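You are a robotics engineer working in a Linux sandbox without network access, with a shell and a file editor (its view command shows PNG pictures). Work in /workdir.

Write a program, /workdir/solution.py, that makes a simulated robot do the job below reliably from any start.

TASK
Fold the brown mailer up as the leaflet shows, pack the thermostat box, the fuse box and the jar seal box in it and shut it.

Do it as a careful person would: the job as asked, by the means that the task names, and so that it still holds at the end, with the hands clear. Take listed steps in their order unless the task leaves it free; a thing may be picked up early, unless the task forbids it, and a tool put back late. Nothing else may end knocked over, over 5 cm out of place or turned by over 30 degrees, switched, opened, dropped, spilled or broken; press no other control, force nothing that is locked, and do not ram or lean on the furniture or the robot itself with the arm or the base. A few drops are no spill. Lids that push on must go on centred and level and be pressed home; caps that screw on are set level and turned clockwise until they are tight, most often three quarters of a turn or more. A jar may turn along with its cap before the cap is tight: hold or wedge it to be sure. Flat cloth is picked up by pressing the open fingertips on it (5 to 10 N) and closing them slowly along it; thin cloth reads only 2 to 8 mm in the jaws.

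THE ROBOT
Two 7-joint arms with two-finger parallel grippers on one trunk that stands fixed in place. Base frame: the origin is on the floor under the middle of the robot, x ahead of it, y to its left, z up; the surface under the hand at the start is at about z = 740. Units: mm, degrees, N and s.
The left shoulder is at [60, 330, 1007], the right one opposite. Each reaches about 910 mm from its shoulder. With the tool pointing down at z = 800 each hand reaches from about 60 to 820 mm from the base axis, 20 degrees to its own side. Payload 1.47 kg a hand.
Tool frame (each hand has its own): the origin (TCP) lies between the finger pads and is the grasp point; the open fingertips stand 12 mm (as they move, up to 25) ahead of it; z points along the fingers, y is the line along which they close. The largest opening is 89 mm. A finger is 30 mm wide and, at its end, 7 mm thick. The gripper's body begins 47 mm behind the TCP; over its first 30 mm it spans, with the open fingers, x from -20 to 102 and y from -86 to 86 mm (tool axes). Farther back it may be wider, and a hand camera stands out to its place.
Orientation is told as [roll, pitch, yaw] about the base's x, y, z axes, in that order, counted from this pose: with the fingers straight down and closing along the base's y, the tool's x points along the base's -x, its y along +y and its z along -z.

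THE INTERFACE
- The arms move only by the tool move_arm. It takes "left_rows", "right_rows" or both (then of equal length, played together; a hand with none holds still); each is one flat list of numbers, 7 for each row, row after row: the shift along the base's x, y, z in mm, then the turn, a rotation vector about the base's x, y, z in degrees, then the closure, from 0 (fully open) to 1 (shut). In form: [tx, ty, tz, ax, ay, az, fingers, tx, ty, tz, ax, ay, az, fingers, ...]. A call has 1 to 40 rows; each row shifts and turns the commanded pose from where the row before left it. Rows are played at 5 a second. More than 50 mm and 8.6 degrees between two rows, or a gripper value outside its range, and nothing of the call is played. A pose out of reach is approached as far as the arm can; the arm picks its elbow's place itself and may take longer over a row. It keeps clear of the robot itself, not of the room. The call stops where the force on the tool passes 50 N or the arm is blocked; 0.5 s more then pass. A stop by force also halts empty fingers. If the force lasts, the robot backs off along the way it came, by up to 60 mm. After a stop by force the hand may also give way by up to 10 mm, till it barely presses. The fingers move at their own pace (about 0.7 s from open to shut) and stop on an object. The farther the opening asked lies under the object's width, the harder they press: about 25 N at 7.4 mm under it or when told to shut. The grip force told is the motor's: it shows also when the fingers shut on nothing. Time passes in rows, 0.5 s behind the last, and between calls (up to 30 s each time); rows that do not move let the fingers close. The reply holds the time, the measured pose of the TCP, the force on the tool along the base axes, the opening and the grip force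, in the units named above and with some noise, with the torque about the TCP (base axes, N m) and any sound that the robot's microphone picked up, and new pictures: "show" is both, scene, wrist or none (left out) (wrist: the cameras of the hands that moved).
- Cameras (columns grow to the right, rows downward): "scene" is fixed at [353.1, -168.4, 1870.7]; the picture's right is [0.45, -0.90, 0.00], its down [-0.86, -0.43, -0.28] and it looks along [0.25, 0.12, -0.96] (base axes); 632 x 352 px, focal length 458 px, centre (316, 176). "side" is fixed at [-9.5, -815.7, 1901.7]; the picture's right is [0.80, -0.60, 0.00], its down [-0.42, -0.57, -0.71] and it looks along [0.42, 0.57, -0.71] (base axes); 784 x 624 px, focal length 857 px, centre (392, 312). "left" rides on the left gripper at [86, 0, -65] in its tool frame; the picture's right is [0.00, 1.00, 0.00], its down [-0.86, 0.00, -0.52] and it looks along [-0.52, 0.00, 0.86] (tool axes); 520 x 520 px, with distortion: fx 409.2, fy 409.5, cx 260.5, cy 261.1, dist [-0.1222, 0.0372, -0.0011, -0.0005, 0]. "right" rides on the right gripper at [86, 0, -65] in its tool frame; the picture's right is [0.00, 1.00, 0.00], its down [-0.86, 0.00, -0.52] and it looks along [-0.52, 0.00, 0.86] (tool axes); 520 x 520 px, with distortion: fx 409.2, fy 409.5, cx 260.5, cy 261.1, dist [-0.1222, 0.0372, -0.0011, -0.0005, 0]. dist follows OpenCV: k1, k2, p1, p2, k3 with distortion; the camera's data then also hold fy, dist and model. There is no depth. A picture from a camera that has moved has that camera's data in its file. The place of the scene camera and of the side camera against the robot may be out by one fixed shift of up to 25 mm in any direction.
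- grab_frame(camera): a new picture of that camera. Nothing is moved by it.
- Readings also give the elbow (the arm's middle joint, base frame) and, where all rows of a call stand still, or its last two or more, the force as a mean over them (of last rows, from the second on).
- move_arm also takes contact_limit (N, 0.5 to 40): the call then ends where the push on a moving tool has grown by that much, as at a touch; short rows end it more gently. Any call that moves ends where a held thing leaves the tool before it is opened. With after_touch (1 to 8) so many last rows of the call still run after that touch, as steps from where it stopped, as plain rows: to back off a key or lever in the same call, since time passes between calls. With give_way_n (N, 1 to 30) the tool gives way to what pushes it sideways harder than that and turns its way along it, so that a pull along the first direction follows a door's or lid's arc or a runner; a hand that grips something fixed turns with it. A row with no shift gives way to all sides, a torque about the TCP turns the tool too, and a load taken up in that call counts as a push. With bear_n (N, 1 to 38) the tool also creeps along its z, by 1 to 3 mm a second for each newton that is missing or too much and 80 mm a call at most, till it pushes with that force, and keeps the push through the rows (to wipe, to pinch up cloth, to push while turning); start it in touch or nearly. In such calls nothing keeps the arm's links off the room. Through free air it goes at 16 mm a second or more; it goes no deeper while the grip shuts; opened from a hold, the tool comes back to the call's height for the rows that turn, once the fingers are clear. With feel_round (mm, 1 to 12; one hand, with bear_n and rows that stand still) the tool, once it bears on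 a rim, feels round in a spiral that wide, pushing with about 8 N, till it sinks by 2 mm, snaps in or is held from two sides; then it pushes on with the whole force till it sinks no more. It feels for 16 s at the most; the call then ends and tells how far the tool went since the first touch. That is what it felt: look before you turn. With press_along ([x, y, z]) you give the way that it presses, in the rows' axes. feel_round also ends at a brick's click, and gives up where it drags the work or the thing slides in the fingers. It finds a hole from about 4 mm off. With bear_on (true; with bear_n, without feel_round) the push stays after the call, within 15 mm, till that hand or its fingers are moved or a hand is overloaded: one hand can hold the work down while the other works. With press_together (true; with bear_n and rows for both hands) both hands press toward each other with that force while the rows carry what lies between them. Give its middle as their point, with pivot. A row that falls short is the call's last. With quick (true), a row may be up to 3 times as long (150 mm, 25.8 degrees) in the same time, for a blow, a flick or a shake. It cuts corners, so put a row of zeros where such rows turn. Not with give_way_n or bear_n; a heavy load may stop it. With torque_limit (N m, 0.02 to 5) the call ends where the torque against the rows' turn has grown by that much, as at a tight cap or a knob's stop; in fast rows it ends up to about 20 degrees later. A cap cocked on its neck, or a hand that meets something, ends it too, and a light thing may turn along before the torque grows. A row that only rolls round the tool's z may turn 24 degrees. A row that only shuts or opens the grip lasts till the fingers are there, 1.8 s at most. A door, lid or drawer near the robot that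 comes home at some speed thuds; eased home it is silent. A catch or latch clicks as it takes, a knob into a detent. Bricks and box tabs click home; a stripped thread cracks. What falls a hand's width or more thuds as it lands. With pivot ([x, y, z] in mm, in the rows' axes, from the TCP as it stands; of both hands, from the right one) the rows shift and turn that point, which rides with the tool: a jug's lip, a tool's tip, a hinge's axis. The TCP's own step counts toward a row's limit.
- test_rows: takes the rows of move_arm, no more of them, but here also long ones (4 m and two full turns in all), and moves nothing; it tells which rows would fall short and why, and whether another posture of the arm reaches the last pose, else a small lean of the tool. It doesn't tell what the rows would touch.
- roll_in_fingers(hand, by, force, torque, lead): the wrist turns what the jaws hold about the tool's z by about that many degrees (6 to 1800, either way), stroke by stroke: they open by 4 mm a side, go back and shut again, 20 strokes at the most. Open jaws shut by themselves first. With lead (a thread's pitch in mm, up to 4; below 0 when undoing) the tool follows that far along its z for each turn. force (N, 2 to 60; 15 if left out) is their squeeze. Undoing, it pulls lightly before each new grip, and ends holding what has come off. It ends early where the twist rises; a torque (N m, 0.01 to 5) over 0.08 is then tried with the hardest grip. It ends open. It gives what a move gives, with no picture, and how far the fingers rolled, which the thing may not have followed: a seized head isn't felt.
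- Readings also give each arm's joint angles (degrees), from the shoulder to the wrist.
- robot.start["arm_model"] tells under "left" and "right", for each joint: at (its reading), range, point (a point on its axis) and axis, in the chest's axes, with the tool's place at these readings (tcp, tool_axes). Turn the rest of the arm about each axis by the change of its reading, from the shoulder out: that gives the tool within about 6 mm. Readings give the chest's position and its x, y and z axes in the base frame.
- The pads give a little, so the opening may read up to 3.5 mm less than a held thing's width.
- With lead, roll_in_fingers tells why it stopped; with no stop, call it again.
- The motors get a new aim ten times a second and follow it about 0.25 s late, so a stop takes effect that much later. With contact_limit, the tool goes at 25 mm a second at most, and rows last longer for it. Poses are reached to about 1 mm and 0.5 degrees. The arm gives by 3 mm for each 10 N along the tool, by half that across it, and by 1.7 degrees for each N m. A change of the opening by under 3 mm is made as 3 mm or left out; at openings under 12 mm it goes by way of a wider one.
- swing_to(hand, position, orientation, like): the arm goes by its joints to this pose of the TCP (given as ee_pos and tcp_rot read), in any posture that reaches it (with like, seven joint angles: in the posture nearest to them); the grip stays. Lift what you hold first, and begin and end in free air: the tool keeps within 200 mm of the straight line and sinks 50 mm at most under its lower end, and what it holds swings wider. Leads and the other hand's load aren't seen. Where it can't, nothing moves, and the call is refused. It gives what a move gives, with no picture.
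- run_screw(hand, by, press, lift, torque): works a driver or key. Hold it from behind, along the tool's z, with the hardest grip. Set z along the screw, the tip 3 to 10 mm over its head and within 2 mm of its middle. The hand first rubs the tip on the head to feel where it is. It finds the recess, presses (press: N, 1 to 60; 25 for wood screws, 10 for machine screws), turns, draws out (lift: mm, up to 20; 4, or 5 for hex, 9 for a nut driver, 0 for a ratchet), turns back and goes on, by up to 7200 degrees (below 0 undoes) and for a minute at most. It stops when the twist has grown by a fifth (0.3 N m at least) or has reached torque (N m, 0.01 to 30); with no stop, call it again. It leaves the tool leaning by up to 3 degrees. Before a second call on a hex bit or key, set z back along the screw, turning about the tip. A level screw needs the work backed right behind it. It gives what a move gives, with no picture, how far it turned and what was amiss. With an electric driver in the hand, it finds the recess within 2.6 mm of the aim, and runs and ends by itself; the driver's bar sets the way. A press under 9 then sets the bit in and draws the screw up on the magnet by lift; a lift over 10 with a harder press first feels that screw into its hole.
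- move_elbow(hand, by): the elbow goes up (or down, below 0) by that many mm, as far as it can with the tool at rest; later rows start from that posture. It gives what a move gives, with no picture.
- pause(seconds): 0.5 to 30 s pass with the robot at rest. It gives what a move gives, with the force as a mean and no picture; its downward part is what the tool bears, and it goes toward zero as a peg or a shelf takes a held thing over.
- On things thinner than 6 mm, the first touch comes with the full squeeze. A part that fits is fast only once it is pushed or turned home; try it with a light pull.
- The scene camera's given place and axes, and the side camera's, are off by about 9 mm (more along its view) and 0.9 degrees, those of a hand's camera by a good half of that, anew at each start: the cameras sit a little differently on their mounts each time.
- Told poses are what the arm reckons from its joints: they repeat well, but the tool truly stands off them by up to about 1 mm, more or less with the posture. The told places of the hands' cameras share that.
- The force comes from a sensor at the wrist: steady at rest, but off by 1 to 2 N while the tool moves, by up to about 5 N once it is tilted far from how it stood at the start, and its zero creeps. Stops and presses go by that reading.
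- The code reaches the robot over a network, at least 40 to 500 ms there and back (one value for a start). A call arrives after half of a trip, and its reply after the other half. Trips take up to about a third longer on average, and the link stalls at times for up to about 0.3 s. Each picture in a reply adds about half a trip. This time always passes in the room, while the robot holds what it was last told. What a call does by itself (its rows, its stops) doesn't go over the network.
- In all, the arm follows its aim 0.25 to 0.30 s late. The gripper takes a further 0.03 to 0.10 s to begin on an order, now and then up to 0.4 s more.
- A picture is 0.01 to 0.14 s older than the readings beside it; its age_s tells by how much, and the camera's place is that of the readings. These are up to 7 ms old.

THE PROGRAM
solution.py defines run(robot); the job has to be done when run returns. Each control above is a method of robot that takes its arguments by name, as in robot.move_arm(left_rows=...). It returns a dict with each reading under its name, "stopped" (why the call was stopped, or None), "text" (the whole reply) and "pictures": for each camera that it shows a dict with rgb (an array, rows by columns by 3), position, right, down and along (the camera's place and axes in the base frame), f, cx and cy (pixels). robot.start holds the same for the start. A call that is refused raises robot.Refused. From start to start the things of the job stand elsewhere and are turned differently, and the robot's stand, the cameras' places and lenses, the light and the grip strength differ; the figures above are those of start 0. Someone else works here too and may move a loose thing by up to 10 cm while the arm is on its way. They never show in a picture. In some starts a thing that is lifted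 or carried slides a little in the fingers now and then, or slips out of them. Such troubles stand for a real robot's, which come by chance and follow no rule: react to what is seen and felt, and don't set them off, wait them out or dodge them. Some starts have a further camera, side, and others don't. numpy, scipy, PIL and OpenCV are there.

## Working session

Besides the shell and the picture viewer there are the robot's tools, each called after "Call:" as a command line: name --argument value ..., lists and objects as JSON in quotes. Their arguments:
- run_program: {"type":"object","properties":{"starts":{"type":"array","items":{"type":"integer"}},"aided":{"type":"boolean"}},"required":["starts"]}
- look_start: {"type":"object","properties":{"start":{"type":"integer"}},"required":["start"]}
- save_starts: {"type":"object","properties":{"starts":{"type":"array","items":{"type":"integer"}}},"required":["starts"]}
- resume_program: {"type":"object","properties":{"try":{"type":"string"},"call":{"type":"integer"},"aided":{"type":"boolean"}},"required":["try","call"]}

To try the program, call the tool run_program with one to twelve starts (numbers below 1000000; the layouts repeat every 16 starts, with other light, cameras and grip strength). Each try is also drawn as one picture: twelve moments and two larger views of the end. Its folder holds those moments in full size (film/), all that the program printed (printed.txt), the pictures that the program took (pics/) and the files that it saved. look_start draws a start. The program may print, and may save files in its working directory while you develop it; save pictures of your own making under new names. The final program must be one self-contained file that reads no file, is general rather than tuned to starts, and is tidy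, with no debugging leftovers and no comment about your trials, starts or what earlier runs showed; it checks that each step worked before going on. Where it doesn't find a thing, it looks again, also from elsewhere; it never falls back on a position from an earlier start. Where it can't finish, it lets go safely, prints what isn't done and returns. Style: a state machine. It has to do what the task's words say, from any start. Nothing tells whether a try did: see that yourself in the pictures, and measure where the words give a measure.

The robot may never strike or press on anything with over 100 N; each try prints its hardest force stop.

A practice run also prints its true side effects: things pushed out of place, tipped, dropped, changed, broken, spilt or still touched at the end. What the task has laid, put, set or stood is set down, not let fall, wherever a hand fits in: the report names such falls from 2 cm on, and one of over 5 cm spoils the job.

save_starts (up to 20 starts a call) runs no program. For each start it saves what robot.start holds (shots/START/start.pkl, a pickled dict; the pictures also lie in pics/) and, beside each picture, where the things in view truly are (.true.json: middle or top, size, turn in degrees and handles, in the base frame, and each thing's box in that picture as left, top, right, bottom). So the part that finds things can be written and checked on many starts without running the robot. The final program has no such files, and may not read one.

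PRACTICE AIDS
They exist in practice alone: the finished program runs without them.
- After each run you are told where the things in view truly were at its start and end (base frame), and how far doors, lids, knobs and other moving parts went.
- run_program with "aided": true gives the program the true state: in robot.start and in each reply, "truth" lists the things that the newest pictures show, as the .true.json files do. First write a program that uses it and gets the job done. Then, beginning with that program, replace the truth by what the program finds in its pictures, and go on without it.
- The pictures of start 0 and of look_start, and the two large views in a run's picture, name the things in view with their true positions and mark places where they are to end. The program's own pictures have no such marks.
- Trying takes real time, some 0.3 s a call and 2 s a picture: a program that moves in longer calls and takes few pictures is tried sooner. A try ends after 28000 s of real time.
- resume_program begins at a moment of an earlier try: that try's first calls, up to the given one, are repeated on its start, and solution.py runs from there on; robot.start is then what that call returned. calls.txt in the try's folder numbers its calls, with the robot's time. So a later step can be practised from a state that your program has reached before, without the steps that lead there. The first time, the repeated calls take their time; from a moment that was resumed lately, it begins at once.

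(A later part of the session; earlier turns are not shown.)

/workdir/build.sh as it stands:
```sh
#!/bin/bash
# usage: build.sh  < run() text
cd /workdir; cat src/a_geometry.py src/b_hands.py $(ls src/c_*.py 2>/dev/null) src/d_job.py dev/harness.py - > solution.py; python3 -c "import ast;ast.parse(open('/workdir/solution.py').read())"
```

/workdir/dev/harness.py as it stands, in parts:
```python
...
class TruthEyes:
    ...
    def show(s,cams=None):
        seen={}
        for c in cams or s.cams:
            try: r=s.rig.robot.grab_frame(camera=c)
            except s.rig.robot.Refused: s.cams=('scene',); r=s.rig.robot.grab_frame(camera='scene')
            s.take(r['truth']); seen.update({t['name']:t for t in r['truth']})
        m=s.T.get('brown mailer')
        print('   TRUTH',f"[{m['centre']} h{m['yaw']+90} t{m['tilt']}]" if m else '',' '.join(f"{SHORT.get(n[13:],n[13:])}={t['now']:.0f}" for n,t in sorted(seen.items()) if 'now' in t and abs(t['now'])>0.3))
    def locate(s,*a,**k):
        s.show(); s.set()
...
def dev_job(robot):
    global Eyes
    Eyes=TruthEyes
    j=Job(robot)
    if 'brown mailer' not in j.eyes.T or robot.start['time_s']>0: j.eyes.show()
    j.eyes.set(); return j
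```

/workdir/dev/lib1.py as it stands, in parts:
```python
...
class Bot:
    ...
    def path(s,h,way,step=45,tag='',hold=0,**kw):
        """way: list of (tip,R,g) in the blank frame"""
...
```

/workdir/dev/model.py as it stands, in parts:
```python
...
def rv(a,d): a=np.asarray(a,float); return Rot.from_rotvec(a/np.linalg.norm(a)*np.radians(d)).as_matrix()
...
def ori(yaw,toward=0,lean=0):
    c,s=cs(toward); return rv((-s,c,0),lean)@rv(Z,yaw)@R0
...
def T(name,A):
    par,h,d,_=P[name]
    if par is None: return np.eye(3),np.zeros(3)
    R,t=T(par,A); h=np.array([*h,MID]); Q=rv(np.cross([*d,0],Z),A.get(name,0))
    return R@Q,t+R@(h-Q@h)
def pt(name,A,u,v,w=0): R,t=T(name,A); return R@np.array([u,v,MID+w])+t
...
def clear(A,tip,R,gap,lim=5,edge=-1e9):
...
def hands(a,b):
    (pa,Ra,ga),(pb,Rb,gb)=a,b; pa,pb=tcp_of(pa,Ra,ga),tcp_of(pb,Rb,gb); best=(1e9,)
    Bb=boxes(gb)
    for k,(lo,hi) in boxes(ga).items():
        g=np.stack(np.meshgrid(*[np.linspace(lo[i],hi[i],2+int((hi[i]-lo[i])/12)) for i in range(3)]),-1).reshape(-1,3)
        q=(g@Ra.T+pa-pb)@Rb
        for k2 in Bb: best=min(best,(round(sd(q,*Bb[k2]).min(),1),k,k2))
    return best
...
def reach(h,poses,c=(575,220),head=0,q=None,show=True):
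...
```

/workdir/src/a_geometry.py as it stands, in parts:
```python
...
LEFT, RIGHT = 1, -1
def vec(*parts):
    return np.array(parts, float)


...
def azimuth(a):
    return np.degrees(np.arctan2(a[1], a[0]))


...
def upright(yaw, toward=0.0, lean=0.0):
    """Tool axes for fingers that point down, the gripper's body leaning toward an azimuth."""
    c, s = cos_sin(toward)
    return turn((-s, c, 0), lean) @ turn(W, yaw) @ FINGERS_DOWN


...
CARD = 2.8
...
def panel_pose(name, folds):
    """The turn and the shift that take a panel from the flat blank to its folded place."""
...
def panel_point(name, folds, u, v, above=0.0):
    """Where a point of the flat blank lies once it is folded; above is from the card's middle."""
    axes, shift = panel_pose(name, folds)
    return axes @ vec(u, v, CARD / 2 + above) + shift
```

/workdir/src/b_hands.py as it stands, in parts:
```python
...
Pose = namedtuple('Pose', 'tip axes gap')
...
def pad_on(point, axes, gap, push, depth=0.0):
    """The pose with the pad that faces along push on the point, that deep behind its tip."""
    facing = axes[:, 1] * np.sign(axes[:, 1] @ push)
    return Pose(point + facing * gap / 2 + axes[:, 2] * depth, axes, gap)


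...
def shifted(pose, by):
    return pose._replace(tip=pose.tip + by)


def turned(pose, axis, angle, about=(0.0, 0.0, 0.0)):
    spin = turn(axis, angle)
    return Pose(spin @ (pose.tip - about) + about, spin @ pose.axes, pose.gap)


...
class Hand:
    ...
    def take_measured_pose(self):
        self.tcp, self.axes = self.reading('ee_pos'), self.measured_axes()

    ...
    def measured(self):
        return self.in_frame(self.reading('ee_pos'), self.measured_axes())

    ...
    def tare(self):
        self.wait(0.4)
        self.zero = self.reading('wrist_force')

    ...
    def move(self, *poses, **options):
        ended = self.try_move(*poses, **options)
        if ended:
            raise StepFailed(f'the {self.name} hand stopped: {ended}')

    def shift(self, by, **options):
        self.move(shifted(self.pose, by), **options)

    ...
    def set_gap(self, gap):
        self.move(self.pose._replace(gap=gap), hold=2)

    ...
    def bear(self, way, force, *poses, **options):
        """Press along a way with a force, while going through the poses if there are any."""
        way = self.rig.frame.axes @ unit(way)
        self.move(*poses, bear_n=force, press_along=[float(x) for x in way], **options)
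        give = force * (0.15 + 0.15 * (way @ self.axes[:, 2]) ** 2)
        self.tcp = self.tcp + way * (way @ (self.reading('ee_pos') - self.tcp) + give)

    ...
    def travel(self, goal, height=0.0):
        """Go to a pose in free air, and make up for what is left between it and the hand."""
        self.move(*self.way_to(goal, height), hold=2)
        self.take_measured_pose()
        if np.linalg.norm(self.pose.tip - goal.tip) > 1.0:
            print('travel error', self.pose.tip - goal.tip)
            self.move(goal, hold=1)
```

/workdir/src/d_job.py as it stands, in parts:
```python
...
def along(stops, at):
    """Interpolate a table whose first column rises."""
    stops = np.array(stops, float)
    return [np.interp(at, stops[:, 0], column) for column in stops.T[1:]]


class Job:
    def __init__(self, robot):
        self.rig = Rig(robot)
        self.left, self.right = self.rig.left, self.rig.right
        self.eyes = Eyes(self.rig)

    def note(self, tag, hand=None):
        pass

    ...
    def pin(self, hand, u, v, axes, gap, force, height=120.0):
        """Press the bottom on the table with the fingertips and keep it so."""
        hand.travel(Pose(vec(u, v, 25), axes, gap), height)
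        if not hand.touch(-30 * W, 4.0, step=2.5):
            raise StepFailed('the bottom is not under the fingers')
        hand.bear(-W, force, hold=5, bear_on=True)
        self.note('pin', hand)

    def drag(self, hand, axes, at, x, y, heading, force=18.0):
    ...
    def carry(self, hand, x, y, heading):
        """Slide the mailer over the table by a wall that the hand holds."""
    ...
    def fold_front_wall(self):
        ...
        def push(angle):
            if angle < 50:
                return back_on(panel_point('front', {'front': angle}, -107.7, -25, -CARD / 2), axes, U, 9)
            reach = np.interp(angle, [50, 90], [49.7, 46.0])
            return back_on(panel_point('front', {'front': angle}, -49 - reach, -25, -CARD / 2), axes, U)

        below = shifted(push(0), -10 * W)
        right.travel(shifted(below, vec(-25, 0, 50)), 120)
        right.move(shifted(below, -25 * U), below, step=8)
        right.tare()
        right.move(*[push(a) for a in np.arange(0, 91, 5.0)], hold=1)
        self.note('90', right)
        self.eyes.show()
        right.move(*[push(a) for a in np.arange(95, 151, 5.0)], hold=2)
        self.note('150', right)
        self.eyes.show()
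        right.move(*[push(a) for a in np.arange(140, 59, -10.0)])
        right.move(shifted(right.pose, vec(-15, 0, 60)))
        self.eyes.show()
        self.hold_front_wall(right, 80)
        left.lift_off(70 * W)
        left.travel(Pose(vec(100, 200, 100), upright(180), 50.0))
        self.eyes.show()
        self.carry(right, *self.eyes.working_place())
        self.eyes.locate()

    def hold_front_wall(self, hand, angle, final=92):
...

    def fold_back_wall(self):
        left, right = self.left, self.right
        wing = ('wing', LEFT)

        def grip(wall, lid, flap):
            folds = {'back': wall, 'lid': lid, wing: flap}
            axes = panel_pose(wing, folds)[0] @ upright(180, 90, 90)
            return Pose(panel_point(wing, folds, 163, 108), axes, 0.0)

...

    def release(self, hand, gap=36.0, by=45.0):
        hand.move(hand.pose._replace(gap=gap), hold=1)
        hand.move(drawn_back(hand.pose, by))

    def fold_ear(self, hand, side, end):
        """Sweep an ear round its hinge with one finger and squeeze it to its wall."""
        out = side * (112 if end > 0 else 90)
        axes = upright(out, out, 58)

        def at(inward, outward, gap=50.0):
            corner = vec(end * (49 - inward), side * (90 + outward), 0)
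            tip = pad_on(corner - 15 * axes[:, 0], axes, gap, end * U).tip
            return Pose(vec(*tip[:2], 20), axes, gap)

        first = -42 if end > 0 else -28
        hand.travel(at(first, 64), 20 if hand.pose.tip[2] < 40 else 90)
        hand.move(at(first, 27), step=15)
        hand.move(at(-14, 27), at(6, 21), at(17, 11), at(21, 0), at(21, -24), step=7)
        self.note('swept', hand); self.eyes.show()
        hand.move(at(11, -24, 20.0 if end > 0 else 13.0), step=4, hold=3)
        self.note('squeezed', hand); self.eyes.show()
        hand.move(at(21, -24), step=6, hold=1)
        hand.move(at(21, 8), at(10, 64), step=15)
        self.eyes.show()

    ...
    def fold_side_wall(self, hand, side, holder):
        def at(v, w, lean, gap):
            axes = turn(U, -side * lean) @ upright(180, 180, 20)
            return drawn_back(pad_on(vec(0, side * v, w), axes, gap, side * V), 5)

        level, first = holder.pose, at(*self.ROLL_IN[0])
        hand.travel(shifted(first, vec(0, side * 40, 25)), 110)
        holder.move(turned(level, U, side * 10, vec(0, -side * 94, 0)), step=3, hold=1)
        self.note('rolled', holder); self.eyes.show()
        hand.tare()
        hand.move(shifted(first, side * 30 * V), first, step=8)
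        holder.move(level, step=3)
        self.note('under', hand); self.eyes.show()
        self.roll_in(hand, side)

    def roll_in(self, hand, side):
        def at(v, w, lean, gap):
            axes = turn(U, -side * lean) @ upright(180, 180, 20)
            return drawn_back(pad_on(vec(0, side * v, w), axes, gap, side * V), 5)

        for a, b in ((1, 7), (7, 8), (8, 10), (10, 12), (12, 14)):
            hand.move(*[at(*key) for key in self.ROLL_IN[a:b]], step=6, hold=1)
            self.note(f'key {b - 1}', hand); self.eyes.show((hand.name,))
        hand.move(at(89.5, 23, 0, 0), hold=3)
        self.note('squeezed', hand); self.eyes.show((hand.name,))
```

```bash
cd /workdir
sed -n 9,26p runs/026_start0/calls.txt | tr '\n' ';'
```

```text
9 18.6 s grab_frame;10 21.3 s move_arm;11 24.2 s move_arm;12 26.1 s move_arm;13 32.5 s move_arm;14 35.5 s move_arm;15 36.7 s move_arm;16 41.6 s move_arm;17 41.9 s grab_frame;18 45.6 s move_arm;19 45.9 s grab_frame;20 48.7 s move_arm;21 50.7 s move_arm;22 51.0 s grab_frame;23 54.7 s move_arm;24 55.9 s move_arm;25 57.7 s move_arm;26 60.3 s move_arm;
```

```bash
cd /workdir && ./build.sh <<'EOF'
def run(robot):
    j=dev_job(robot); L,R=j.left,j.right
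    for h in (L,R): h.gap=0.; h.take_measured_pose()
    j.eyes.cams=('scene',)
    for f in (12,20,28,38):
        R.bear(vec(0.45,0,-0.9),f,hold=10); j.note(f'bear {f}',R); j.eyes.show()
    R.move(shifted(R.pose,vec(-15,0,22)),shifted(R.pose,vec(-60,0,30)),shifted(R.pose,vec(-80,0,60)),step=6,hold=2); j.eyes.show()
EOF
```

```text
(no output)
```

Call:
resume_program --try "026_start0" --call 19 --aided true

```text
start 0: the program ran to its end; ended at 65 s after 11 calls; force stops 0; side effects: parcel is still touched; picture: runs/033_start0/film.png
truly, at the start (base frame, mm): brown mailer middle [551.0, 137.0, 741.0], turned -112.0 degrees; thermostat box middle [724.0, -325.0, 758.0], turned -130.0 degrees; brown mailer inside top [555.0, 135.0, 743.0], turned -112.0 degrees; fuse box middle [663.0, -273.0, 758.0], turned -130.0 degrees; jar seal box middle [602.0, -222.0, 758.0], turned -130.0 degrees; brown mailer front wall middle [480.0, 166.0, 741.0], turned to 0.0 degrees (shut 90.0, open 0.0); brown mailer right front ear middle [438.0, 63.0, 741.0], turned to -0.0 degrees (shut 90.0, open 0.0); brown mailer left front ear middle [523.0, 268.0, 741.0], turned to -0.0 degrees (shut 90.0, open 0.0); brown mailer right outer wall middle [505.0, 23.0, 741.0], turned to -0.0 degrees (shut 90.0, open 0.0); brown mailer right wall top middle [493.0, -7.0, 741.0], turned to -0.0 degrees (shut 90.0, open 0.0); brown mailer left outer wall middle [598.0, 250.0, 741.0], turned to -0.0 degrees (shut 90.0, open 0.0); brown mailer back wall middle [624.0, 107.0, 741.0], turned to -0.0 degrees (shut 90.0, open 0.0); brown mailer right inner wall middle [481.0, -36.0, 741.0], turned to -0.0 degrees (shut 90.0, open 0.0); brown mailer left wall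 top middle [610.0, 280.0, 741.0], turned to -0.0 degrees (shut 90.0, open 0.0); brown mailer right back ear middle [580.0, 5.0, 741.0], turned to 0.0 degrees (shut 90.0, open 0.0); brown mailer left back ear middle [664.0, 210.0, 741.0], turned to 0.0 degrees (shut 90.0, open 0.0)
truly, at the end (base frame, mm): brown mailer middle [529.0, 194.0, 741.0], turned -80.0 degrees; thermostat box middle [724.0, -325.0, 758.0], turned -130.0 degrees; brown mailer inside top [533.0, 195.0, 743.0], turned -80.0 degrees; fuse box middle [663.0, -273.0, 758.0], turned -130.0 degrees; jar seal box middle [602.0, -222.0, 758.0], turned -130.0 degrees; brown mailer front wall middle [484.0, 186.0, 770.0], turned to 95.8 degrees (shut 90.0, open 0.0); brown mailer back wall middle [606.0, 207.0, 742.0], turned to 0.1 degrees (shut 90.0, open 0.0); brown mailer left outer wall middle [509.0, 315.0, 742.0], turned to 0.8 degrees (shut 90.0, open 0.0); brown mailer left back ear middle [586.0, 316.0, 742.0], turned to 0.8 degrees (shut 90.0, open 0.0); brown mailer left front ear middle [452.0, 287.0, 770.0], turned to -43.8 degrees (shut 90.0, open 0.0); brown mailer right front ear middle [487.0, 80.0, 770.0], turned to -43.8 degrees (shut 90.0, open 0.0); brown mailer left wall top middle [503.0, 347.0, 742.0], turned to -0.0 degrees (shut 90.0, open 0.0); brown mailer left inner wall middle [498.0, 378.0, 743.0], turned to -0.0 degrees (shut 90.0, open 0.0); brown mailer lid middle [682.0, 220.0, 742.0], turned to -0.1 degrees (shut 90.0, open 0.0); brown mailer left lid wing middle [664.0, 322.0, 742.0], turned to 0.0 degrees (shut 90.0, open 0.0); brown mailer right outer wall middle [550.0, 73.0, 742.0], turned to 0.6 degrees (shut 90.0, open 0.0)
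truly, parts that move: brown mailer front wall turns from 90 (shut) to 0 (open) degrees: 0 at the start, 0 to 161.7 on the way, 95.8 at the end; brown mailer right front ear turns from 90 (shut) to 0 (open) degrees: -0 at the start, -78.9 to -0 on the way, -43.8 at the end; brown mailer left front ear turns from 90 (shut) to 0 (open) degrees: -0 at the start, -78.9 to -0 on the way, -43.8 at the end; brown mailer right outer wall turns from 90 (shut) to 0 (open) degrees: -0 at the start, -0 to 0.6 on the way, 0.6 at the end; brown mailer right wall top turns from 90 (shut) to 0 (open) degrees: -0 at the start, -0 to -0 on the way, -0 at the end; brown mailer left outer wall turns from 90 (shut) to 0 (open) degrees: -0 at the start, -0 to 0.8 on the way, 0.8 at the end; brown mailer back wall turns from 90 (shut) to 0 (open) degrees: -0 at the start, -0 to 0.1 on the way, 0.1 at the end; brown mailer right inner wall turns from 90 (shut) to 0 (open) degrees: -0 at the start, -0 to -0 on the way, -0 at the end
   TRUTH [[526.0, 192.0, 741.0] h9.0 t0] F=138 eLF=-7 eRF=-7
bear 12 t=49 r tip [-18.1 -21.2  26.5] F [-6.3 -1.6  9.4] gap 0.0 
   TRUTH [[526.0, 192.0, 741.0] h9.0 t0] F=143 eLF=-17 eRF=-17
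bear 20 t=53 r tip [-14.8 -21.3  21.2] F [-7.6 -2.1 13.4] gap 0.0 
   TRUTH [[526.0, 192.0, 741.0] h9.0 t0] F=153 eLF=-51 eRF=-51
bear 28 t=56 r tip [-10.3 -20.8  15.4] F [-16.9  -7.5  23.5] gap 0.0 
   TRUTH [[527.0, 193.0, 741.0] h9.0 t0] F=161 eLF=-79 LO=0 eRF=-79
bear 38 t=59 r tip [ -7.5 -20.   15.1] F [-19.2  -7.8  30.4] gap 0.0 
   TRUTH [[529.0, 194.0, 741.0] h10.0 t0] F=162 eLB=1 eLF=-79 LO=1 eRF=-79 RO=1
   TRUTH [[529.0, 194.0, 741.0] h10.0 t0] F=96 eLB=1 eLF=-44 LO=1 eRF=-44 RO=1
```

```bash
cd /workdir
cat > v/t_back.py <<'EOF'
import sys; sys.path.insert(0,'/workdir/dev')
from model import *
def grip(wall,lid,flap,U0=132,V0=95):
    A={'B':wall,'LID':lid,'wL':flap}
    return A,(pt('wL',A,U0,V0),T('wL',A)[0]@ori(180,90,90),0)
P_=[]
for k,ear in(((0,0,42),0),((30,2,35),0),((60,2,22),0),((90,-5,5),0),((112,-8,-8),0),((130,-5,-22),0),((142,-8,-34),-15),((153,-14,-42),-51)):
    A,p=grip(*k); A.update(F=88,eLF=-24,eLB=ear); P_.append(p)
    print(k,p[0],[c for c in clear(A,*p,lim=9) if not c.startswith('wL')])
hold=(pt('F',{'F':90},-79,-30),T('F',{'F':90})[0]@rv(Z,22)@ori(90,180,90),0)
for k in((105,-8,-8),(112,-8,-8),(112,-15,-8),(118,-20,-8)):
    A,p=grip(*k); A.update(F=90); print(k,[c for c in clear(A,*hold,lim=25) if c[0] in 'LTw'],hands(hold,p))
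for c,hd in(((560,210),20),((615,240),20),((560,210),10)):
  print('L',c,hd); reach('left',P_[::2]+P_[-1:],c,hd)
EOF
python3 v/t_back.py
```

```text
(0, 0, 42) [132.   91.4  10.8] []
(30, 2, 35) [116.2  92.5  50.4] []
(60, 2, 22) [85.1 94.  76.2] []
(90, -5, 5) [49.9 94.9 84.4] []
(112, -8, -8) [23.  94.9 79.9] []
(130, -5, -22) [ 1.6 94.  69.3] []
(142, -8, -34) [-8.5 92.6 60.5] []
(153, -14, -42) [-15.5  91.4  51.1] ['eLB:fin+=8.5']
(105, -8, -8) ['LID:body2=17.9', 'TUCK:body2=11.5', 'wR:body2=18.9'] (np.float64(131.9), 'body', 'tip+')
(112, -8, -8) ['LID:body2=-0.3', 'TUCK:body2=-12.2', 'wR:body2=1.6'] (np.float64(130.0), 'fin-', 'tip+')
(112, -15, -8) ['LID:body2=11.1', 'TUCK:body2=4.7', 'wR:body2=12.1'] (np.float64(130.6), 'fin-', 'tip+')
(118, -20, -8) ['LID:body2=3.9', 'TUCK:body2=-3.3', 'wR:body2=5.0'] (np.float64(127.8), 'fin-', 'tip+')
L (560, 210) 20
0 [-25  42  10 101  57  52 -40] err 0 0
1 [ -49   36   25  125   92   63 -133] err 0 0
2 [ -50   48   22  110   62   83 -165] err 0 0
3 [ -57   47   39  109   32   71 -175] err 0 0
4 [ -54   44   39  110   27   69 -175] err 0 0
L (615, 240) 20
0 [-26  52  11  84  50  57 -32] err 0 0
1 [ -54   46   32  112   83   57 -126] err 0 0
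2 [ -54   59   31   95   54   81 -155] err 0 0
3 [ -47   53   30   91   34   80 -173] err 0 0
4 [ -44   50   29   92   29   78 -174] err 0 0
L (560, 210) 10
0 [-23  49   9  88  48  61 -37] err 0 0
1 [ -49   44   28  113   77   64 -125] err 0 0
2 [ -50   58   28   95   50   87 -156] err 0 0
3 [ -46   52   31   93   29   84 -175] err 0 0
4 [ -46   50   35   95   21   80 -175] err 0 0
```

```bash
cd /workdir && python3 - <<'EOF'
s=open('src/d_job.py').read()
# pin with relaxed side load
s=s.replace('''        hand.bear(-W, force, hold=5, bear_on=True)
        self.note('pin', hand)
''','''        for _ in range(2):
            hand.bear(-W, force, hold=4)
            hand.shift(0.7 * hand.force * (U + V), step=2.0)
        hand.bear(-W, force, hold=4, bear_on=True)
        self.note('pin', hand)
''').replace('''        hand.travel(Pose(vec(u, v, 25), axes, gap), height)
''','''        hand.travel(Pose(vec(u, v, 25), axes, gap), height)
        hand.tare()
''')
a=s.index("        right.move(*[push(a) for a in np.arange(0, 91, 5.0)], hold=1)"); b=s.index("        self.hold_front_wall(right, 80)")
s=s[:a]+'''        right.move(*[push(a) for a in np.arange(0, 151, 5.0)], hold=2)
        for _ in range(8):
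            u, _, w = right.measured.tip
            fold = 183.5 - azimuth((u + 49, w - CARD / 2))
            self.note(f'front {fold:.0f}', right); self.eyes.show()
            if fold > OVERFOLD - 1 or np.linalg.norm(right.force) > 30:
                break
            right.shift(vec(0.45, 0, -0.9) * min(OVERFOLD + 1 - fold, 5), step=1.5, hold=2)
        right.move(*[push(a) for a in np.arange(140, 59, -10.0)])
        right.move(shifted(right.pose, vec(-15, 0, 60)))
        self.eyes.show()
'''+s[b:]
s=s.replace("self.hold_front_wall(right, 80)","self.hold_front_wall(right, 86, 90)").replace("class Job:","OVERFOLD = 152.0\n\n\nclass Job:")
a=s.index("    def fold_back_wall"); b=s.index("    def release(")
s=s[:a]+'''    # The back wall's fold, with the lid's and the wing's that keep the hand clear of the rest.
    BACK_ARC = [(0, 0, 42), (30, 2, 35), (60, 2, 22), (90, -5, 5), (112, -10, -8), (130, -6, -22),
                (142, -8, -34), (153, -14, -42)]

    def fold_back_wall(self):
        left, right = self.left, self.right
        wing = ('wing', LEFT)

        def grip(wall):
            lid, flap = along(self.BACK_ARC, wall)
            folds = {'back': wall, 'lid': lid, wing: flap}
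            axes = panel_pose(wing, folds)[0] @ upright(180, 90, 90)
            return Pose(panel_point(wing, folds, 132, 95), axes, 0.0)

        def arc(first, last):
            return [grip(wall) for wall in np.linspace(first, last, int(abs(last - first) / 4) + 2)[1:]]

        def wall_fold():
            hinge = left.measured.tip + left.measured.axes @ vec(-24.5, 0, 14)
            return 180 - np.degrees(np.arcsin(min((hinge[2] - CARD / 2) / 58.5, 1)))

        pinch, level = grip(0), right.pose
        left.travel(pad_on(vec(132, 146, 25), pinch.axes, 50.0, -V))
        right.move(turned(level, U, 8, vec(0, -93, 0)), step=3, hold=1)
        left.move(*[pad_on(point, pinch.axes, 50.0, -V) for point in (vec(132, 140, 8), vec(132, 104, 8))], step=6)
        right.move(level, step=3)
        under = panel_point(wing, {wing: 42}, 132, 95, -CARD / 2)
        left.move(pad_on(under, pinch.axes, 50.0, -V), pad_on(under, pinch.axes, 14.0, -V), pinch, step=4, hold=3)
        self.note('pinched', left); self.eyes.show()
        left.move(*arc(0, 50), hold=1)
        self.note('50', left); self.eyes.show()
        left.move(*arc(50, 112), shifted(grip(112), -5 * W), hold=1)
        self.note('112', left); self.eyes.show()
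        self.release(right)
        right.shift(vec(-90, -130, 10))
        self.eyes.show()
        left.move(*[shifted(pose, -5 * W) for pose in arc(112, OVERFOLD)], hold=2)
        for _ in range(8):
            self.note(f'back {wall_fold():.0f}', left); self.eyes.show()
            if wall_fold() > OVERFOLD - 1 or np.linalg.norm(left.force) > 32:
                break
            left.shift(vec(-0.5, 0, -1) * min(OVERFOLD + 1 - wall_fold(), 6), step=1.5, hold=2)
        slid = (left.measured.tip - grip(OVERFOLD).tip) * (U + V)
        left.move(*[shifted(pose, slid) for pose in arc(OVERFOLD, 88)], hold=1)
        self.release(left, 40.0, 70.0)
        self.eyes.locate()

'''+s[b:]
open('src/d_job.py','w').write(s)
EOF
./build.sh <<'EOF'
EDGE=(515,200,12); WORK=(560,210,20)
def run(robot):
    j=dev_job(robot); j.eyes.cams=('scene',)
    j.fold_front_wall(); j.fold_back_wall()
EOF
```

```text
(no output)
```

Call:
resume_program --try "025_start0" --call 8 --aided true

```text
start 0: the program ran to its end; ended at 121 s after 53 calls; force stops 0; side effects: none; picture: runs/034_start0/film.png
truly, at the start (base frame, mm): brown mailer middle [551.0, 137.0, 741.0], turned -112.0 degrees; thermostat box middle [724.0, -325.0, 758.0], turned -130.0 degrees; brown mailer inside top [555.0, 135.0, 743.0], turned -112.0 degrees; fuse box middle [663.0, -273.0, 758.0], turned -130.0 degrees; jar seal box middle [602.0, -222.0, 758.0], turned -130.0 degrees; brown mailer front wall middle [480.0, 166.0, 741.0], turned to 0.0 degrees (shut 90.0, open 0.0); brown mailer right front ear middle [438.0, 63.0, 741.0], turned to -0.0 degrees (shut 90.0, open 0.0); brown mailer left front ear middle [523.0, 268.0, 741.0], turned to -0.0 degrees (shut 90.0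, open 0.0); brown mailer right outer wall middle [505.0, 23.0, 741.0], turned to -0.0 degrees (shut 90.0, open 0.0); brown mailer right wall top middle [493.0, -7.0, 741.0], turned to -0.0 degrees (shut 90.0, open 0.0); brown mailer left outer wall middle [598.0, 250.0, 741.0], turned to -0.0 degrees (shut 90.0, open 0.0); brown mailer back wall middle [624.0, 107.0, 741.0], turned to -0.0 degrees (shut 90.0, open 0.0); brown mailer right inner wall middle [481.0, -36.0, 741.0], turned to -0.0 degrees (shut 90.0, open 0.0); brown mailer left wall top middle [610.0, 280.0, 741.0], turned to -0.0 degrees (shut 90.0, open 0.0); brown mailer right back ear middle [580.0, 5.0, 741.0], turned to 0.0 degrees (shut 90.0, open 0.0); brown mailer left back ear middle [664.0, 210.0, 741.0], turned to 0.0 degrees (shut 90.0, open 0.0)
truly, at the end (base frame, mm): brown mailer middle [555.0, 211.0, 742.0], turned -62.0 degrees; thermostat box middle [724.0, -325.0, 758.0], turned -130.0 degrees; brown mailer inside top [558.0, 213.0, 743.0], turned -62.0 degrees; fuse box middle [663.0, -273.0, 758.0], turned -130.0 degrees; jar seal box middle [602.0, -222.0, 758.0], turned -130.0 degrees; brown mailer left lid wing middle [572.0, 336.0, 844.0], turned to -11.2 degrees (shut 90.0, open 0.0); brown mailer left back ear middle [553.0, 336.0, 768.0], turned to -1.3 degrees (shut 90.0, open 0.0); brown mailer left inner wall middle [468.0, 376.0, 742.0], turned to 0.0 degrees (shut 90.0, open 0.0); brown mailer left wall top middle [483.0, 349.0, 742.0], turned to 0.0 degrees (shut 90.0, open 0.0); brown mailer left outer wall middle [498.0, 320.0, 742.0], turned to -0.0 degrees (shut 90.0, open 0.0); brown mailer right front ear middle [555.0, 87.0, 768.0], turned to -16.3 degrees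 (shut 90.0, open 0.0); brown mailer left front ear middle [453.0, 282.0, 768.0], turned to -16.3 degrees (shut 90.0, open 0.0); brown mailer lid middle [616.0, 243.0, 845.0], turned to 7.5 degrees (shut 90.0, open 0.0); brown mailer back wall middle [605.0, 237.0, 770.0], turned to 75.8 degrees (shut 90.0, open 0.0); brown mailer right inner wall middle [641.0, 46.0, 743.0], turned to 0.3 degrees (shut 90.0, open 0.0); brown mailer right wall top middle [627.0, 74.0, 742.0], turned to 0.6 degrees (shut 90.0, open 0.0)
truly, parts that move: brown mailer front wall turns from 90 (shut) to 0 (open) degrees: 0 at the start, 0 to 149.5 on the way, 85.2 at the end; brown mailer right front ear turns from 90 (shut) to 0 (open) degrees: -0 at the start, -37.6 to -0 on the way, -16.3 at the end; brown mailer left front ear turns from 90 (shut) to 0 (open) degrees: -0 at the start, -37.6 to -0 on the way, -16.3 at the end; brown mailer right outer wall turns from 90 (shut) to 0 (open) degrees: -0 at the start, -0 to 6.7 on the way, 0.9 at the end; brown mailer right wall top turns from 90 (shut) to 0 (open) degrees: -0 at the start, -0 to 0.6 on the way, 0.6 at the end; brown mailer left outer wall turns from 90 (shut) to 0 (open) degrees: -0 at the start, -0 to 2.3 on the way, -0 at the end; brown mailer back wall turns from 90 (shut) to 0 (open) degrees: -0 at the start, -0.2 to 143.2 on the way, 75.8 at the end; brown mailer right inner wall turns from 90 (shut) to 0 (open) degrees: -0 at the start, -0 to 0.3 on the way, 0.3 at the end
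   TRUTH [[520.0, 192.0, 742.0] h8.0 t0] 
pin t=33 l tip [23.1 35.1  3.9] F [-0.2  0.5 21.1] gap 0.0 
front 144 t=52 r tip [-13.7 -23.   30. ] F [-5.  -1.   8.2] gap 0.0 
   TRUTH [[522.0, 192.0, 741.0] h9.0 t0] F=141 eLF=-13 eRF=-13
front 149 t=54 r tip [-11.5 -22.6  27.2] F [-7.5 -2.1 10.4] gap 0.0 
   TRUTH [[522.0, 192.0, 741.0] h9.0 t0] F=146 eLF=-25 eRF=-25
front 153 t=56 r tip [ -9.8 -22.6  24.9] F [-8.6 -2.4 12.4] gap 0.0 
   TRUTH [[522.0, 192.0, 741.0] h9.0 t0] F=150 eLF=-38 eRF=-38
   TRUTH [[522.0, 192.0, 741.0] h9.0 t0] F=86 eLF=-16 eRF=-16
travel error [1.3 1.1 0.4]
holds t=69 r tip [-50.7 -29.2  31.5] F [2.5 1.4 0.2] gap 3.0 
holds t=71 r tip [-48.9 -29.3  31.5] F [ 2.4  2.4 -0.1] gap 3.0 
   TRUTH [[521.0, 191.0, 742.0] h8.0 t0] F=90 eLF=-16 eRF=-16
   TRUTH [[561.0, 208.0, 742.0] h20.0 t0] F=90 eLF=-16 eRF=-16
pinched t=91 l tip [131.6  88.3  11.1] F [-0.6 -3.6  0. ] gap 3.0 
   TRUTH [[560.0, 212.0, 744.0] h21.0 t3] F=92 wL=41 LID=-3 eRF=-16 RO=1 RT=1
50 t=95 l tip [102.4  94.9  73.5] F [ 8.2 -2.   3.7] gap 3.0 
   TRUTH [[553.0, 211.0, 753.0] h23.0 t14] B=14 F=105 wL=24 LO=2 LID=24 eRB=1 eRF=-16 RO=2 RT=1
112 t=100 l tip [27.2 92.8 84.1] F [ 3.  -2.5 18.8] gap 2.7 
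   TRUTH [[553.0, 212.0, 741.0] h24.0 t0] B=95 F=91 eLF=-16 wL=-11 LO=1 LID=8 eRF=-16 wR=1 RO=1
   TRUTH [[551.0, 213.0, 742.0] h23.0 t0] B=95 F=86 eLF=-16 wL=-10 LO=1 LID=8 eRF=-16
back 151 t=110 l tip [-13.2  91.7  53. ] F [-1.9  1.9 15.2] gap 3.0 
   TRUTH [[558.0, 216.0, 741.0] h21.0 t0] B=140 F=85 eLB=-7 eLF=-16 wL=-41 eRF=-16
back 153 t=113 l tip [-15.   91.5  50.6] F [-1.8  1.7 14.9] gap 3.0 
   TRUTH [[558.0, 216.0, 741.0] h21.0 t0] B=143 F=85 eLB=-14 eLF=-16 wL=-42 LID=-2 eRF=-16
   TRUTH [[555.0, 211.0, 742.0] h28.0 t0] B=76 eLB=-1 eLF=-16 wL=-11 LID=8 eRF=-16 RT=1
```

```bash
cd /workdir
python3 - <<'EOF'
s=open('src/d_job.py').read()
s=s.replace('''            hinge = left.measured.tip + left.measured.axes @ vec(-24.5, 0, 14)
''','''            tip, axes, _ = left.measured
            hinge = tip + axes @ vec(-24.5, 0.8 * left.force @ axes[:, 1], 14)
''')
s=s.replace('''        left.move(*arc(50, 112), shifted(grip(112), -5 * W), hold=1)
''','''        left.move(*arc(50, 100), shifted(grip(108), vec(-8, 0, 2)), hold=1)
        self.note('108', left); self.eyes.show()
        left.bear(-W, 10.0, hold=5)
''')
s=s.replace("left.move(*[shifted(pose, -5 * W) for pose in arc(112, OVERFOLD)], hold=2)","left.move(*[shifted(pose, vec(-10, 0, -6)) for pose in arc(112, OVERFOLD)], hold=2)")
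s=s.replace("left.shift(vec(-0.5, 0, -1) * min","left.shift(vec(-0.3, 0, -1) * min")
s=s.replace("(112, -10, -8)","(112, -14, -8)")
open('src/d_job.py','w').write(s)
EOF
./build.sh <<'EOF'
def run(robot):
    j=dev_job(robot); j.eyes.cams=('scene',)
    j.right.gap=0.; j.right.take_measured_pose()
    j.fold_back_wall()
EOF
grep -n "grab" runs/034_start0/calls.txt | tr '\n' ';'
```

```text
8:8 18.1 s grab_frame;9:9 18.6 s grab_frame;22:22 51.9 s grab_frame;24:24 54.4 s grab_frame;26:26 56.6 s grab_frame;29:29 60.8 s grab_frame;37:37 75.5 s grab_frame;39:39 78.0 s grab_frame;45:45 91.2 s grab_frame;47:47 95.3 s grab_frame;49:49 100.2 s grab_frame;53:53 106.9 s grab_frame;55:55 110.8 s grab_frame;57:57 112.8 s grab_frame;61:61 120.7 s grab_frame;
```

Call:
resume_program --try "034_start0" --call 39 --aided true

```text
start 0: the program ran to its end; ended at 126 s after 26 calls; force stops 0; side effects: none; picture: runs/035_start0/film.png
truly, at the start (base frame, mm): brown mailer middle [551.0, 137.0, 741.0], turned -112.0 degrees; thermostat box middle [724.0, -325.0, 758.0], turned -130.0 degrees; brown mailer inside top [555.0, 135.0, 743.0], turned -112.0 degrees; fuse box middle [663.0, -273.0, 758.0], turned -130.0 degrees; jar seal box middle [602.0, -222.0, 758.0], turned -130.0 degrees; brown mailer front wall middle [480.0, 166.0, 741.0], turned to 0.0 degrees (shut 90.0, open 0.0); brown mailer right front ear middle [438.0, 63.0, 741.0], turned to -0.0 degrees (shut 90.0, open 0.0); brown mailer left front ear middle [523.0, 268.0, 741.0], turned to -0.0 degrees (shut 90.0, open 0.0); brown mailer right outer wall middle [505.0, 23.0, 741.0], turned to -0.0 degrees (shut 90.0, open 0.0); brown mailer right wall top middle [493.0, -7.0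, 741.0], turned to -0.0 degrees (shut 90.0, open 0.0); brown mailer left outer wall middle [598.0, 250.0, 741.0], turned to -0.0 degrees (shut 90.0, open 0.0); brown mailer back wall middle [624.0, 107.0, 741.0], turned to -0.0 degrees (shut 90.0, open 0.0); brown mailer right inner wall middle [481.0, -36.0, 741.0], turned to -0.0 degrees (shut 90.0, open 0.0); brown mailer left wall top middle [610.0, 280.0, 741.0], turned to -0.0 degrees (shut 90.0, open 0.0); brown mailer right back ear middle [580.0, 5.0, 741.0], turned to 0.0 degrees (shut 90.0, open 0.0); brown mailer left back ear middle [664.0, 210.0, 741.0], turned to 0.0 degrees (shut 90.0, open 0.0)
truly, at the end (base frame, mm): brown mailer middle [549.0, 213.0, 741.0], turned -65.0 degrees; thermostat box middle [724.0, -325.0, 758.0], turned -130.0 degrees; brown mailer inside top [553.0, 214.0, 743.0], turned -65.0 degrees; fuse box middle [663.0, -273.0, 758.0], turned -130.0 degrees; jar seal box middle [602.0, -222.0, 758.0], turned -130.0 degrees; brown mailer left lid wing middle [565.0, 334.0, 845.0], turned to -8.1 degrees (shut 90.0, open 0.0); brown mailer left back ear middle [553.0, 337.0, 768.0], turned to -9.9 degrees (shut 90.0, open 0.0); brown mailer left inner wall middle [469.0, 381.0, 742.0], turned to -0.0 degrees (shut 90.0, open 0.0); brown mailer left wall top middle [483.0, 353.0, 742.0], turned to -0.0 degrees (shut 90.0, open 0.0); brown mailer left outer wall middle [496.0, 323.0, 742.0], turned to 0.0 degrees (shut 90.0, open 0.0); brown mailer right front ear middle [544.0, 88.0, 768.0], turned to -16.3 degrees (shut 90.0, open 0.0); brown mailer left front ear middle [450.0, 288.0, 768.0], turned to -16.3 degrees (shut 90.0, open 0.0); brown mailer lid middle [607.0, 240.0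, 846.0], turned to 0.8 degrees (shut 90.0, open 0.0); brown mailer right inner wall middle [629.0, 44.0, 743.0], turned to 0.3 degrees (shut 90.0, open 0.0); brown mailer right wall top middle [615.0, 73.0, 742.0], turned to 0.5 degrees (shut 90.0, open 0.0); brown mailer back wall middle [597.0, 236.0, 770.0], turned to 81.5 degrees (shut 90.0, open 0.0)
truly, parts that move: brown mailer front wall turns from 90 (shut) to 0 (open) degrees: 0 at the start, 0 to 149.5 on the way, 85.2 at the end; brown mailer right front ear turns from 90 (shut) to 0 (open) degrees: -0 at the start, -37.6 to -0 on the way, -16.3 at the end; brown mailer left front ear turns from 90 (shut) to 0 (open) degrees: -0 at the start, -37.6 to -0 on the way, -16.3 at the end; brown mailer right outer wall turns from 90 (shut) to 0 (open) degrees: -0 at the start, -0 to 6.9 on the way, 0.8 at the end; brown mailer right wall top turns from 90 (shut) to 0 (open) degrees: -0 at the start, -0 to 0.5 on the way, 0.5 at the end; brown mailer left outer wall turns from 90 (shut) to 0 (open) degrees: -0 at the start, -0 to 2.2 on the way, 0 at the end; brown mailer back wall turns from 90 (shut) to 0 (open) degrees: -0 at the start, -0.1 to 147.9 on the way, 81.5 at the end; brown mailer right inner wall turns from 90 (shut) to 0 (open) degrees: -0 at the start, -0 to 0.3 on the way, 0.3 at the end
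   TRUTH [[561.0, 208.0, 742.0] h20.0 t0] F=90 eLF=-16 eRF=-16
travel error [0.  0.3 1. ]
pinched t=93 l tip [132.   88.2  10.3] F [-0.7 -4.4  0.4] gap 2.7 
   TRUTH [[560.0, 212.0, 744.0] h21.0 t3] F=92 eLF=-16 wL=41 LO=1 LID=-2 eRF=-16 RO=1 RT=0
50 t=97 l tip [102.8  94.2  73.7] F [ 8.2 -3.7  4.1] gap 3.0 
   TRUTH [[553.0, 211.0, 753.0] h23.0 t14] B=14 F=105 wL=24 LO=2 LID=24 eRB=1 eRF=-16 RO=2 RT=0
108 t=101 l tip [26.1 93.5 84.9] F [ 7.1 -6.1  2.6] gap 3.0 
   TRUTH [[553.0, 213.0, 742.0] h25.0 t0] B=97 F=90 eLF=-16 wL=-10 LO=1 LID=-1 eRB=1 eRF=-16 wR=1 RO=1
112 t=103 l tip [25.9 93.6 84.9] F [ 5.5 -5.6  9.7] gap 3.0 
   TRUTH [[552.0, 213.0, 742.0] h25.0 t0] B=97 F=90 eLF=-16 wL=-10 LO=1 LID=-1 eRB=1 eRF=-16 wR=1 RO=1
   TRUTH [[546.0, 213.0, 742.0] h22.0 t0] B=96 F=86 eLF=-16 wL=-7 LO=1 eRF=-16
back 148 t=114 l tip [-20.9  92.2  50.6] F [-0.9  2.3 19.7] gap 3.0 
   TRUTH [[550.0, 215.0, 741.0] h21.0 t0] B=143 F=85 eLB=-12 eLF=-16 wL=-40 LID=-3 eRF=-16 wR=1
back 154 t=116 l tip [-24.2  92.2  46.2] F [-4.1  4.  23.8] gap 3.0 
   TRUTH [[550.0, 215.0, 741.0] h21.0 t0] B=148 F=85 eLB=-25 eLF=-16 wL=-41 LID=-8 eRF=-16 wR=1
   TRUTH [[549.0, 213.0, 741.0] h25.0 t0] B=82 eLB=-10 eLF=-16 wL=-8 LID=1 eRF=-16 RT=0
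```

```bash
cd /workdir
python3 - <<'EOF'
s=open('src/d_job.py').read()
s=s.replace("first = -42 if end > 0 else -28","first = -52 if end > 0 else -42")
s=s.replace('''        self.note('swept', hand); self.eyes.show()
''','').replace('''        self.note('squeezed', hand); self.eyes.show()
        hand.move(at(21, -24), step=6, hold=1)''','''        hand.move(at(21, -24), step=6, hold=1)''')
s=s.replace("for a, b in ((1, 7), (7, 8), (8, 10), (10, 12), (12, 14)):","for a, b in ((1, 10), (10, 14)):")
s=s.replace('''        self.note('rolled', holder); self.eyes.show()
''','')
open('src/d_job.py','w').write(s)
EOF
tail -1 runs/035_start0/calls.txt
./build.sh <<'EOF'
def run(robot):
    j=dev_job(robot); L,R=j.left,j.right; j.eyes.cams=('scene',)
    j.hold_front_wall(L,85,88)
    j.carry(L,560,210,15); j.eyes.locate()
    j.fold_ear(R,RIGHT,1); j.fold_ear(R,RIGHT,-1)
    j.release(L); L.move(shifted(L.pose,vec(0,130,30)))
    j.hold_front_wall(R,85,88); j.eyes.locate()
    j.fold_ear(L,LEFT,1); j.fold_ear(L,LEFT,-1)
    j.fold_side_wall(L,LEFT,R)
    L.set_gap(30); j.note('opened',L); j.eyes.show(('left',))
EOF
```

```text
65 125.4 s grab_frame
```

Call:
resume_program --try "035_start0" --call 65 --aided true

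```text
start 0: the program crashed; ended at 258 s after 55 calls; force stops 0; side effects: parcel front is still touched; parcel left side is still touched; parcel left inner is still touched; picture: runs/036_start0/film.png
truly, at the start (base frame, mm): brown mailer middle [551.0, 137.0, 741.0], turned -112.0 degrees; thermostat box middle [724.0, -325.0, 758.0], turned -130.0 degrees; brown mailer inside top [555.0, 135.0, 743.0], turned -112.0 degrees; fuse box middle [663.0, -273.0, 758.0], turned -130.0 degrees; jar seal box middle [602.0, -222.0, 758.0], turned -130.0 degrees; brown mailer front wall middle [480.0, 166.0, 741.0], turned to 0.0 degrees (shut 90.0, open 0.0); brown mailer right front ear middle [438.0, 63.0, 741.0], turned to -0.0 degrees (shut 90.0, open 0.0); brown mailer left front ear middle [523.0, 268.0, 741.0], turned to -0.0 degrees (shut 90.0, open 0.0); brown mailer right outer wall middle [505.0, 23.0, 741.0], turned to -0.0 degrees (shut 90.0, open 0.0); brown mailer right wall top middle [493.0, -7.0, 741.0], turned to -0.0 degrees (shut 90.0, open 0.0); brown mailer left outer wall middle [598.0, 250.0, 741.0], turned to -0.0 degrees (shut 90.0, open 0.0); brown mailer back wall middle [624.0, 107.0, 741.0], turned to -0.0 degrees (shut 90.0, open 0.0); brown mailer right inner wall middle [481.0, -36.0, 741.0], turned to -0.0 degrees (shut 90.0, open 0.0); brown mailer left wall top middle [610.0, 280.0, 741.0], turned to -0.0 degrees (shut 90.0, open 0.0); brown mailer right back ear middle [580.0, 5.0, 741.0], turned to 0.0 degrees (shut 90.0, open 0.0); brown mailer left back ear middle [664.0, 210.0, 741.0], turned to 0.0 degrees (shut 90.0, open 0.0)
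truly, at the end (base frame, mm): brown mailer middle [561.0, 210.0, 742.0], turned -75.0 degrees; thermostat box middle [724.0, -325.0, 758.0], turned -130.0 degrees; fuse box middle [663.0, -273.0, 758.0], turned -130.0 degrees; jar seal box middle [602.0, -222.0, 758.0], turned -130.0 degrees; brown mailer left wall top middle [537.0, 298.0, 801.0], turned to 65.7 degrees (shut 90.0, open 0.0); brown mailer left inner wall middle [540.0, 287.0, 775.0], turned to 98.6 degrees (shut 90.0, open 0.0); brown mailer left outer wall middle [536.0, 301.0, 771.0], turned to 89.0 degrees (shut 90.0, open 0.0); brown mailer left front ear middle [510.0, 290.0, 770.0], turned to 89.3 degrees (shut 90.0, open 0.0); brown mailer front wall middle [512.0, 197.0, 771.0], turned to 87.9 degrees (shut 90.0, open 0.0); brown mailer left back ear middle [571.0, 306.0, 773.0], turned to 89.1 degrees (shut 90.0, open 0.0); brown mailer right front ear middle [557.0, 113.0, 770.0], turned to 82.2 degrees (shut 90.0, open 0.0); brown mailer left lid wing middle [609.0, 329.0, 843.0], turned to -8.1 degrees (shut 90.0, open 0.0); brown mailer right back ear middle [619.0, 129.0, 773.0], turned to 79.5 degrees (shut 90.0, open 0.0); brown mailer back wall middle [615.0, 225.0, 770.0], turned to 75.8 degrees (shut 90.0, open 0.0); brown mailer right outer wall middle [592.0, 92.0, 742.0], turned to 0.8 degrees (shut 90.0, open 0.0); brown mailer lid middle [633.0, 229.0, 844.0], turned to 0.5 degrees (shut 90.0, open 0.0)
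truly, parts that move: brown mailer front wall turns from 90 (shut) to 0 (open) degrees: 0 at the start, 0 to 104.9 on the way, 87.9 at the end; brown mailer right front ear turns from 90 (shut) to 0 (open) degrees: -0 at the start, -16.3 to 154.7 on the way, 82.2 at the end; brown mailer left front ear turns from 90 (shut) to 0 (open) degrees: -0 at the start, -16.3 to 155 on the way, 89.3 at the end; brown mailer right outer wall turns from 90 (shut) to 0 (open) degrees: -0 at the start, -0 to 8.6 on the way, 0.8 at the end; brown mailer right wall top turns from 90 (shut) to 0 (open) degrees: -0 at the start, -0 to 1.2 on the way, 1.2 at the end; brown mailer left outer wall turns from 90 (shut) to 0 (open) degrees: -0 at the start, -0 to 90.3 on the way, 89 at the end; brown mailer back wall turns from 90 (shut) to 0 (open) degrees: -0 at the start, -0.1 to 147.9 on the way, 75.8 at the end; brown mailer right inner wall turns from 90 (shut) to 0 (open) degrees: -0 at the start, -0 to 0.3 on the way, 0.3 at the end
   TRUTH [[549.0, 213.0, 741.0] h25.0 t0] B=82 eLB=-10 eLF=-16 wL=-8 LID=1 eRF=-16 RT=0
holds t=139 l tip [-51.7  30.4  30.4] F [ 0.3 -0.8  0.1] gap 2.7 
holds t=141 l tip [-49.6  30.7  31.7] F [ 0.3 -0.9  0.2] gap 2.7 
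   TRUTH [[560.0, 210.0, 742.0] h15.0 t0] B=79 F=88 eLB=-10 eLF=-16 wL=-8 LID=1 eRF=-16
travel error [-0.3 -0.5  2. ]
   TRUTH [[560.0, 210.0, 742.0] h15.0 t0] B=75 F=88 eLB=-10 eLF=-16 eRB=80 eRF=-16 wR=1 RO=0 RT=0
   TRUTH [[559.0, 210.0, 742.0] h15.0 t0] B=75 F=88 eLB=-10 eLF=-16 eRB=80 eRF=82 RO=0 RT=0
travel error [ 1.1  0.5 -0.1]
holds t=196 r tip [-52.1 -30.   30.5] F [-0.1 -0.2 -0.2] gap 2.7 
holds t=197 r tip [-50.3 -30.6  31. ] F [-0.1 -0.2  0.4] gap 2.7 
   TRUTH [[561.0, 210.0, 742.0] h15.0 t0] B=75 F=88 eLF=-16 LID=1 eRF=82 wR=1 RO=0 RT=0
   TRUTH [[560.0, 210.0, 742.0] h15.0 t0] B=76 F=88 eLB=80 eLF=-16 wL=-8 eRF=82 RO=0 RT=0
   TRUTH [[560.0, 210.0, 742.0] h15.0 t0] B=76 F=88 eLB=80 eLF=83 LID=0 eRF=82 RO=0 RT=0
under t=243 l tip [ -1.7 199.8  13.9] F [ 0.   0.4 -0.3] gap 0.0 
   TRUTH [[561.0, 210.0, 742.0] h15.0 t0] B=75 F=88 eLB=80 eLF=83 LI=6 LO=12 LT=7 LID=0 eRF=82 RO=1 RT=1
key 9 t=254 l tip [-2.  78.  54.2] F [-0.2  1.   1.7] gap 55.9 
   TRUTH [[560.0, 210.0, 742.0] h15.0 t0] B=76 F=88 eLB=94 eLF=90 LI=30 wL=-8 LO=90 LT=63 eRB=80 eRF=82 RO=1
Traceback (most recent call last):
  File "solution.py", line 608, in run
    j.fold_side_wall(L,LEFT,R)
    ~~~~~~~~~~~~~~~~^^^^^^^^^^
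  File "solution.py", line 546, in fold_side_wall
    self.roll_in(hand, side)
    ~~~~~~~~~~~~^^^^^^^^^^^^
  File "solution.py", line 554, in roll_in
    hand.move(*[at(*key) for key in self.ROLL_IN[a:b]], step=6, hold=1)
    ~~~~~~~~~^^^^^^^^^^^^^^^^^^^^^^^^^^^^^^^^^^^^^^^^^^^^^^^^^^^^^^^^^^
  File "solution.py", line 268, in move
    raise StepFailed(f'the {self.name} hand stopped: {ended}')
<run_path>.StepFailed: the left hand stopped: stopped in row 8 (left hand): the held thing left the tool; the commanded pose is now the measured one
```

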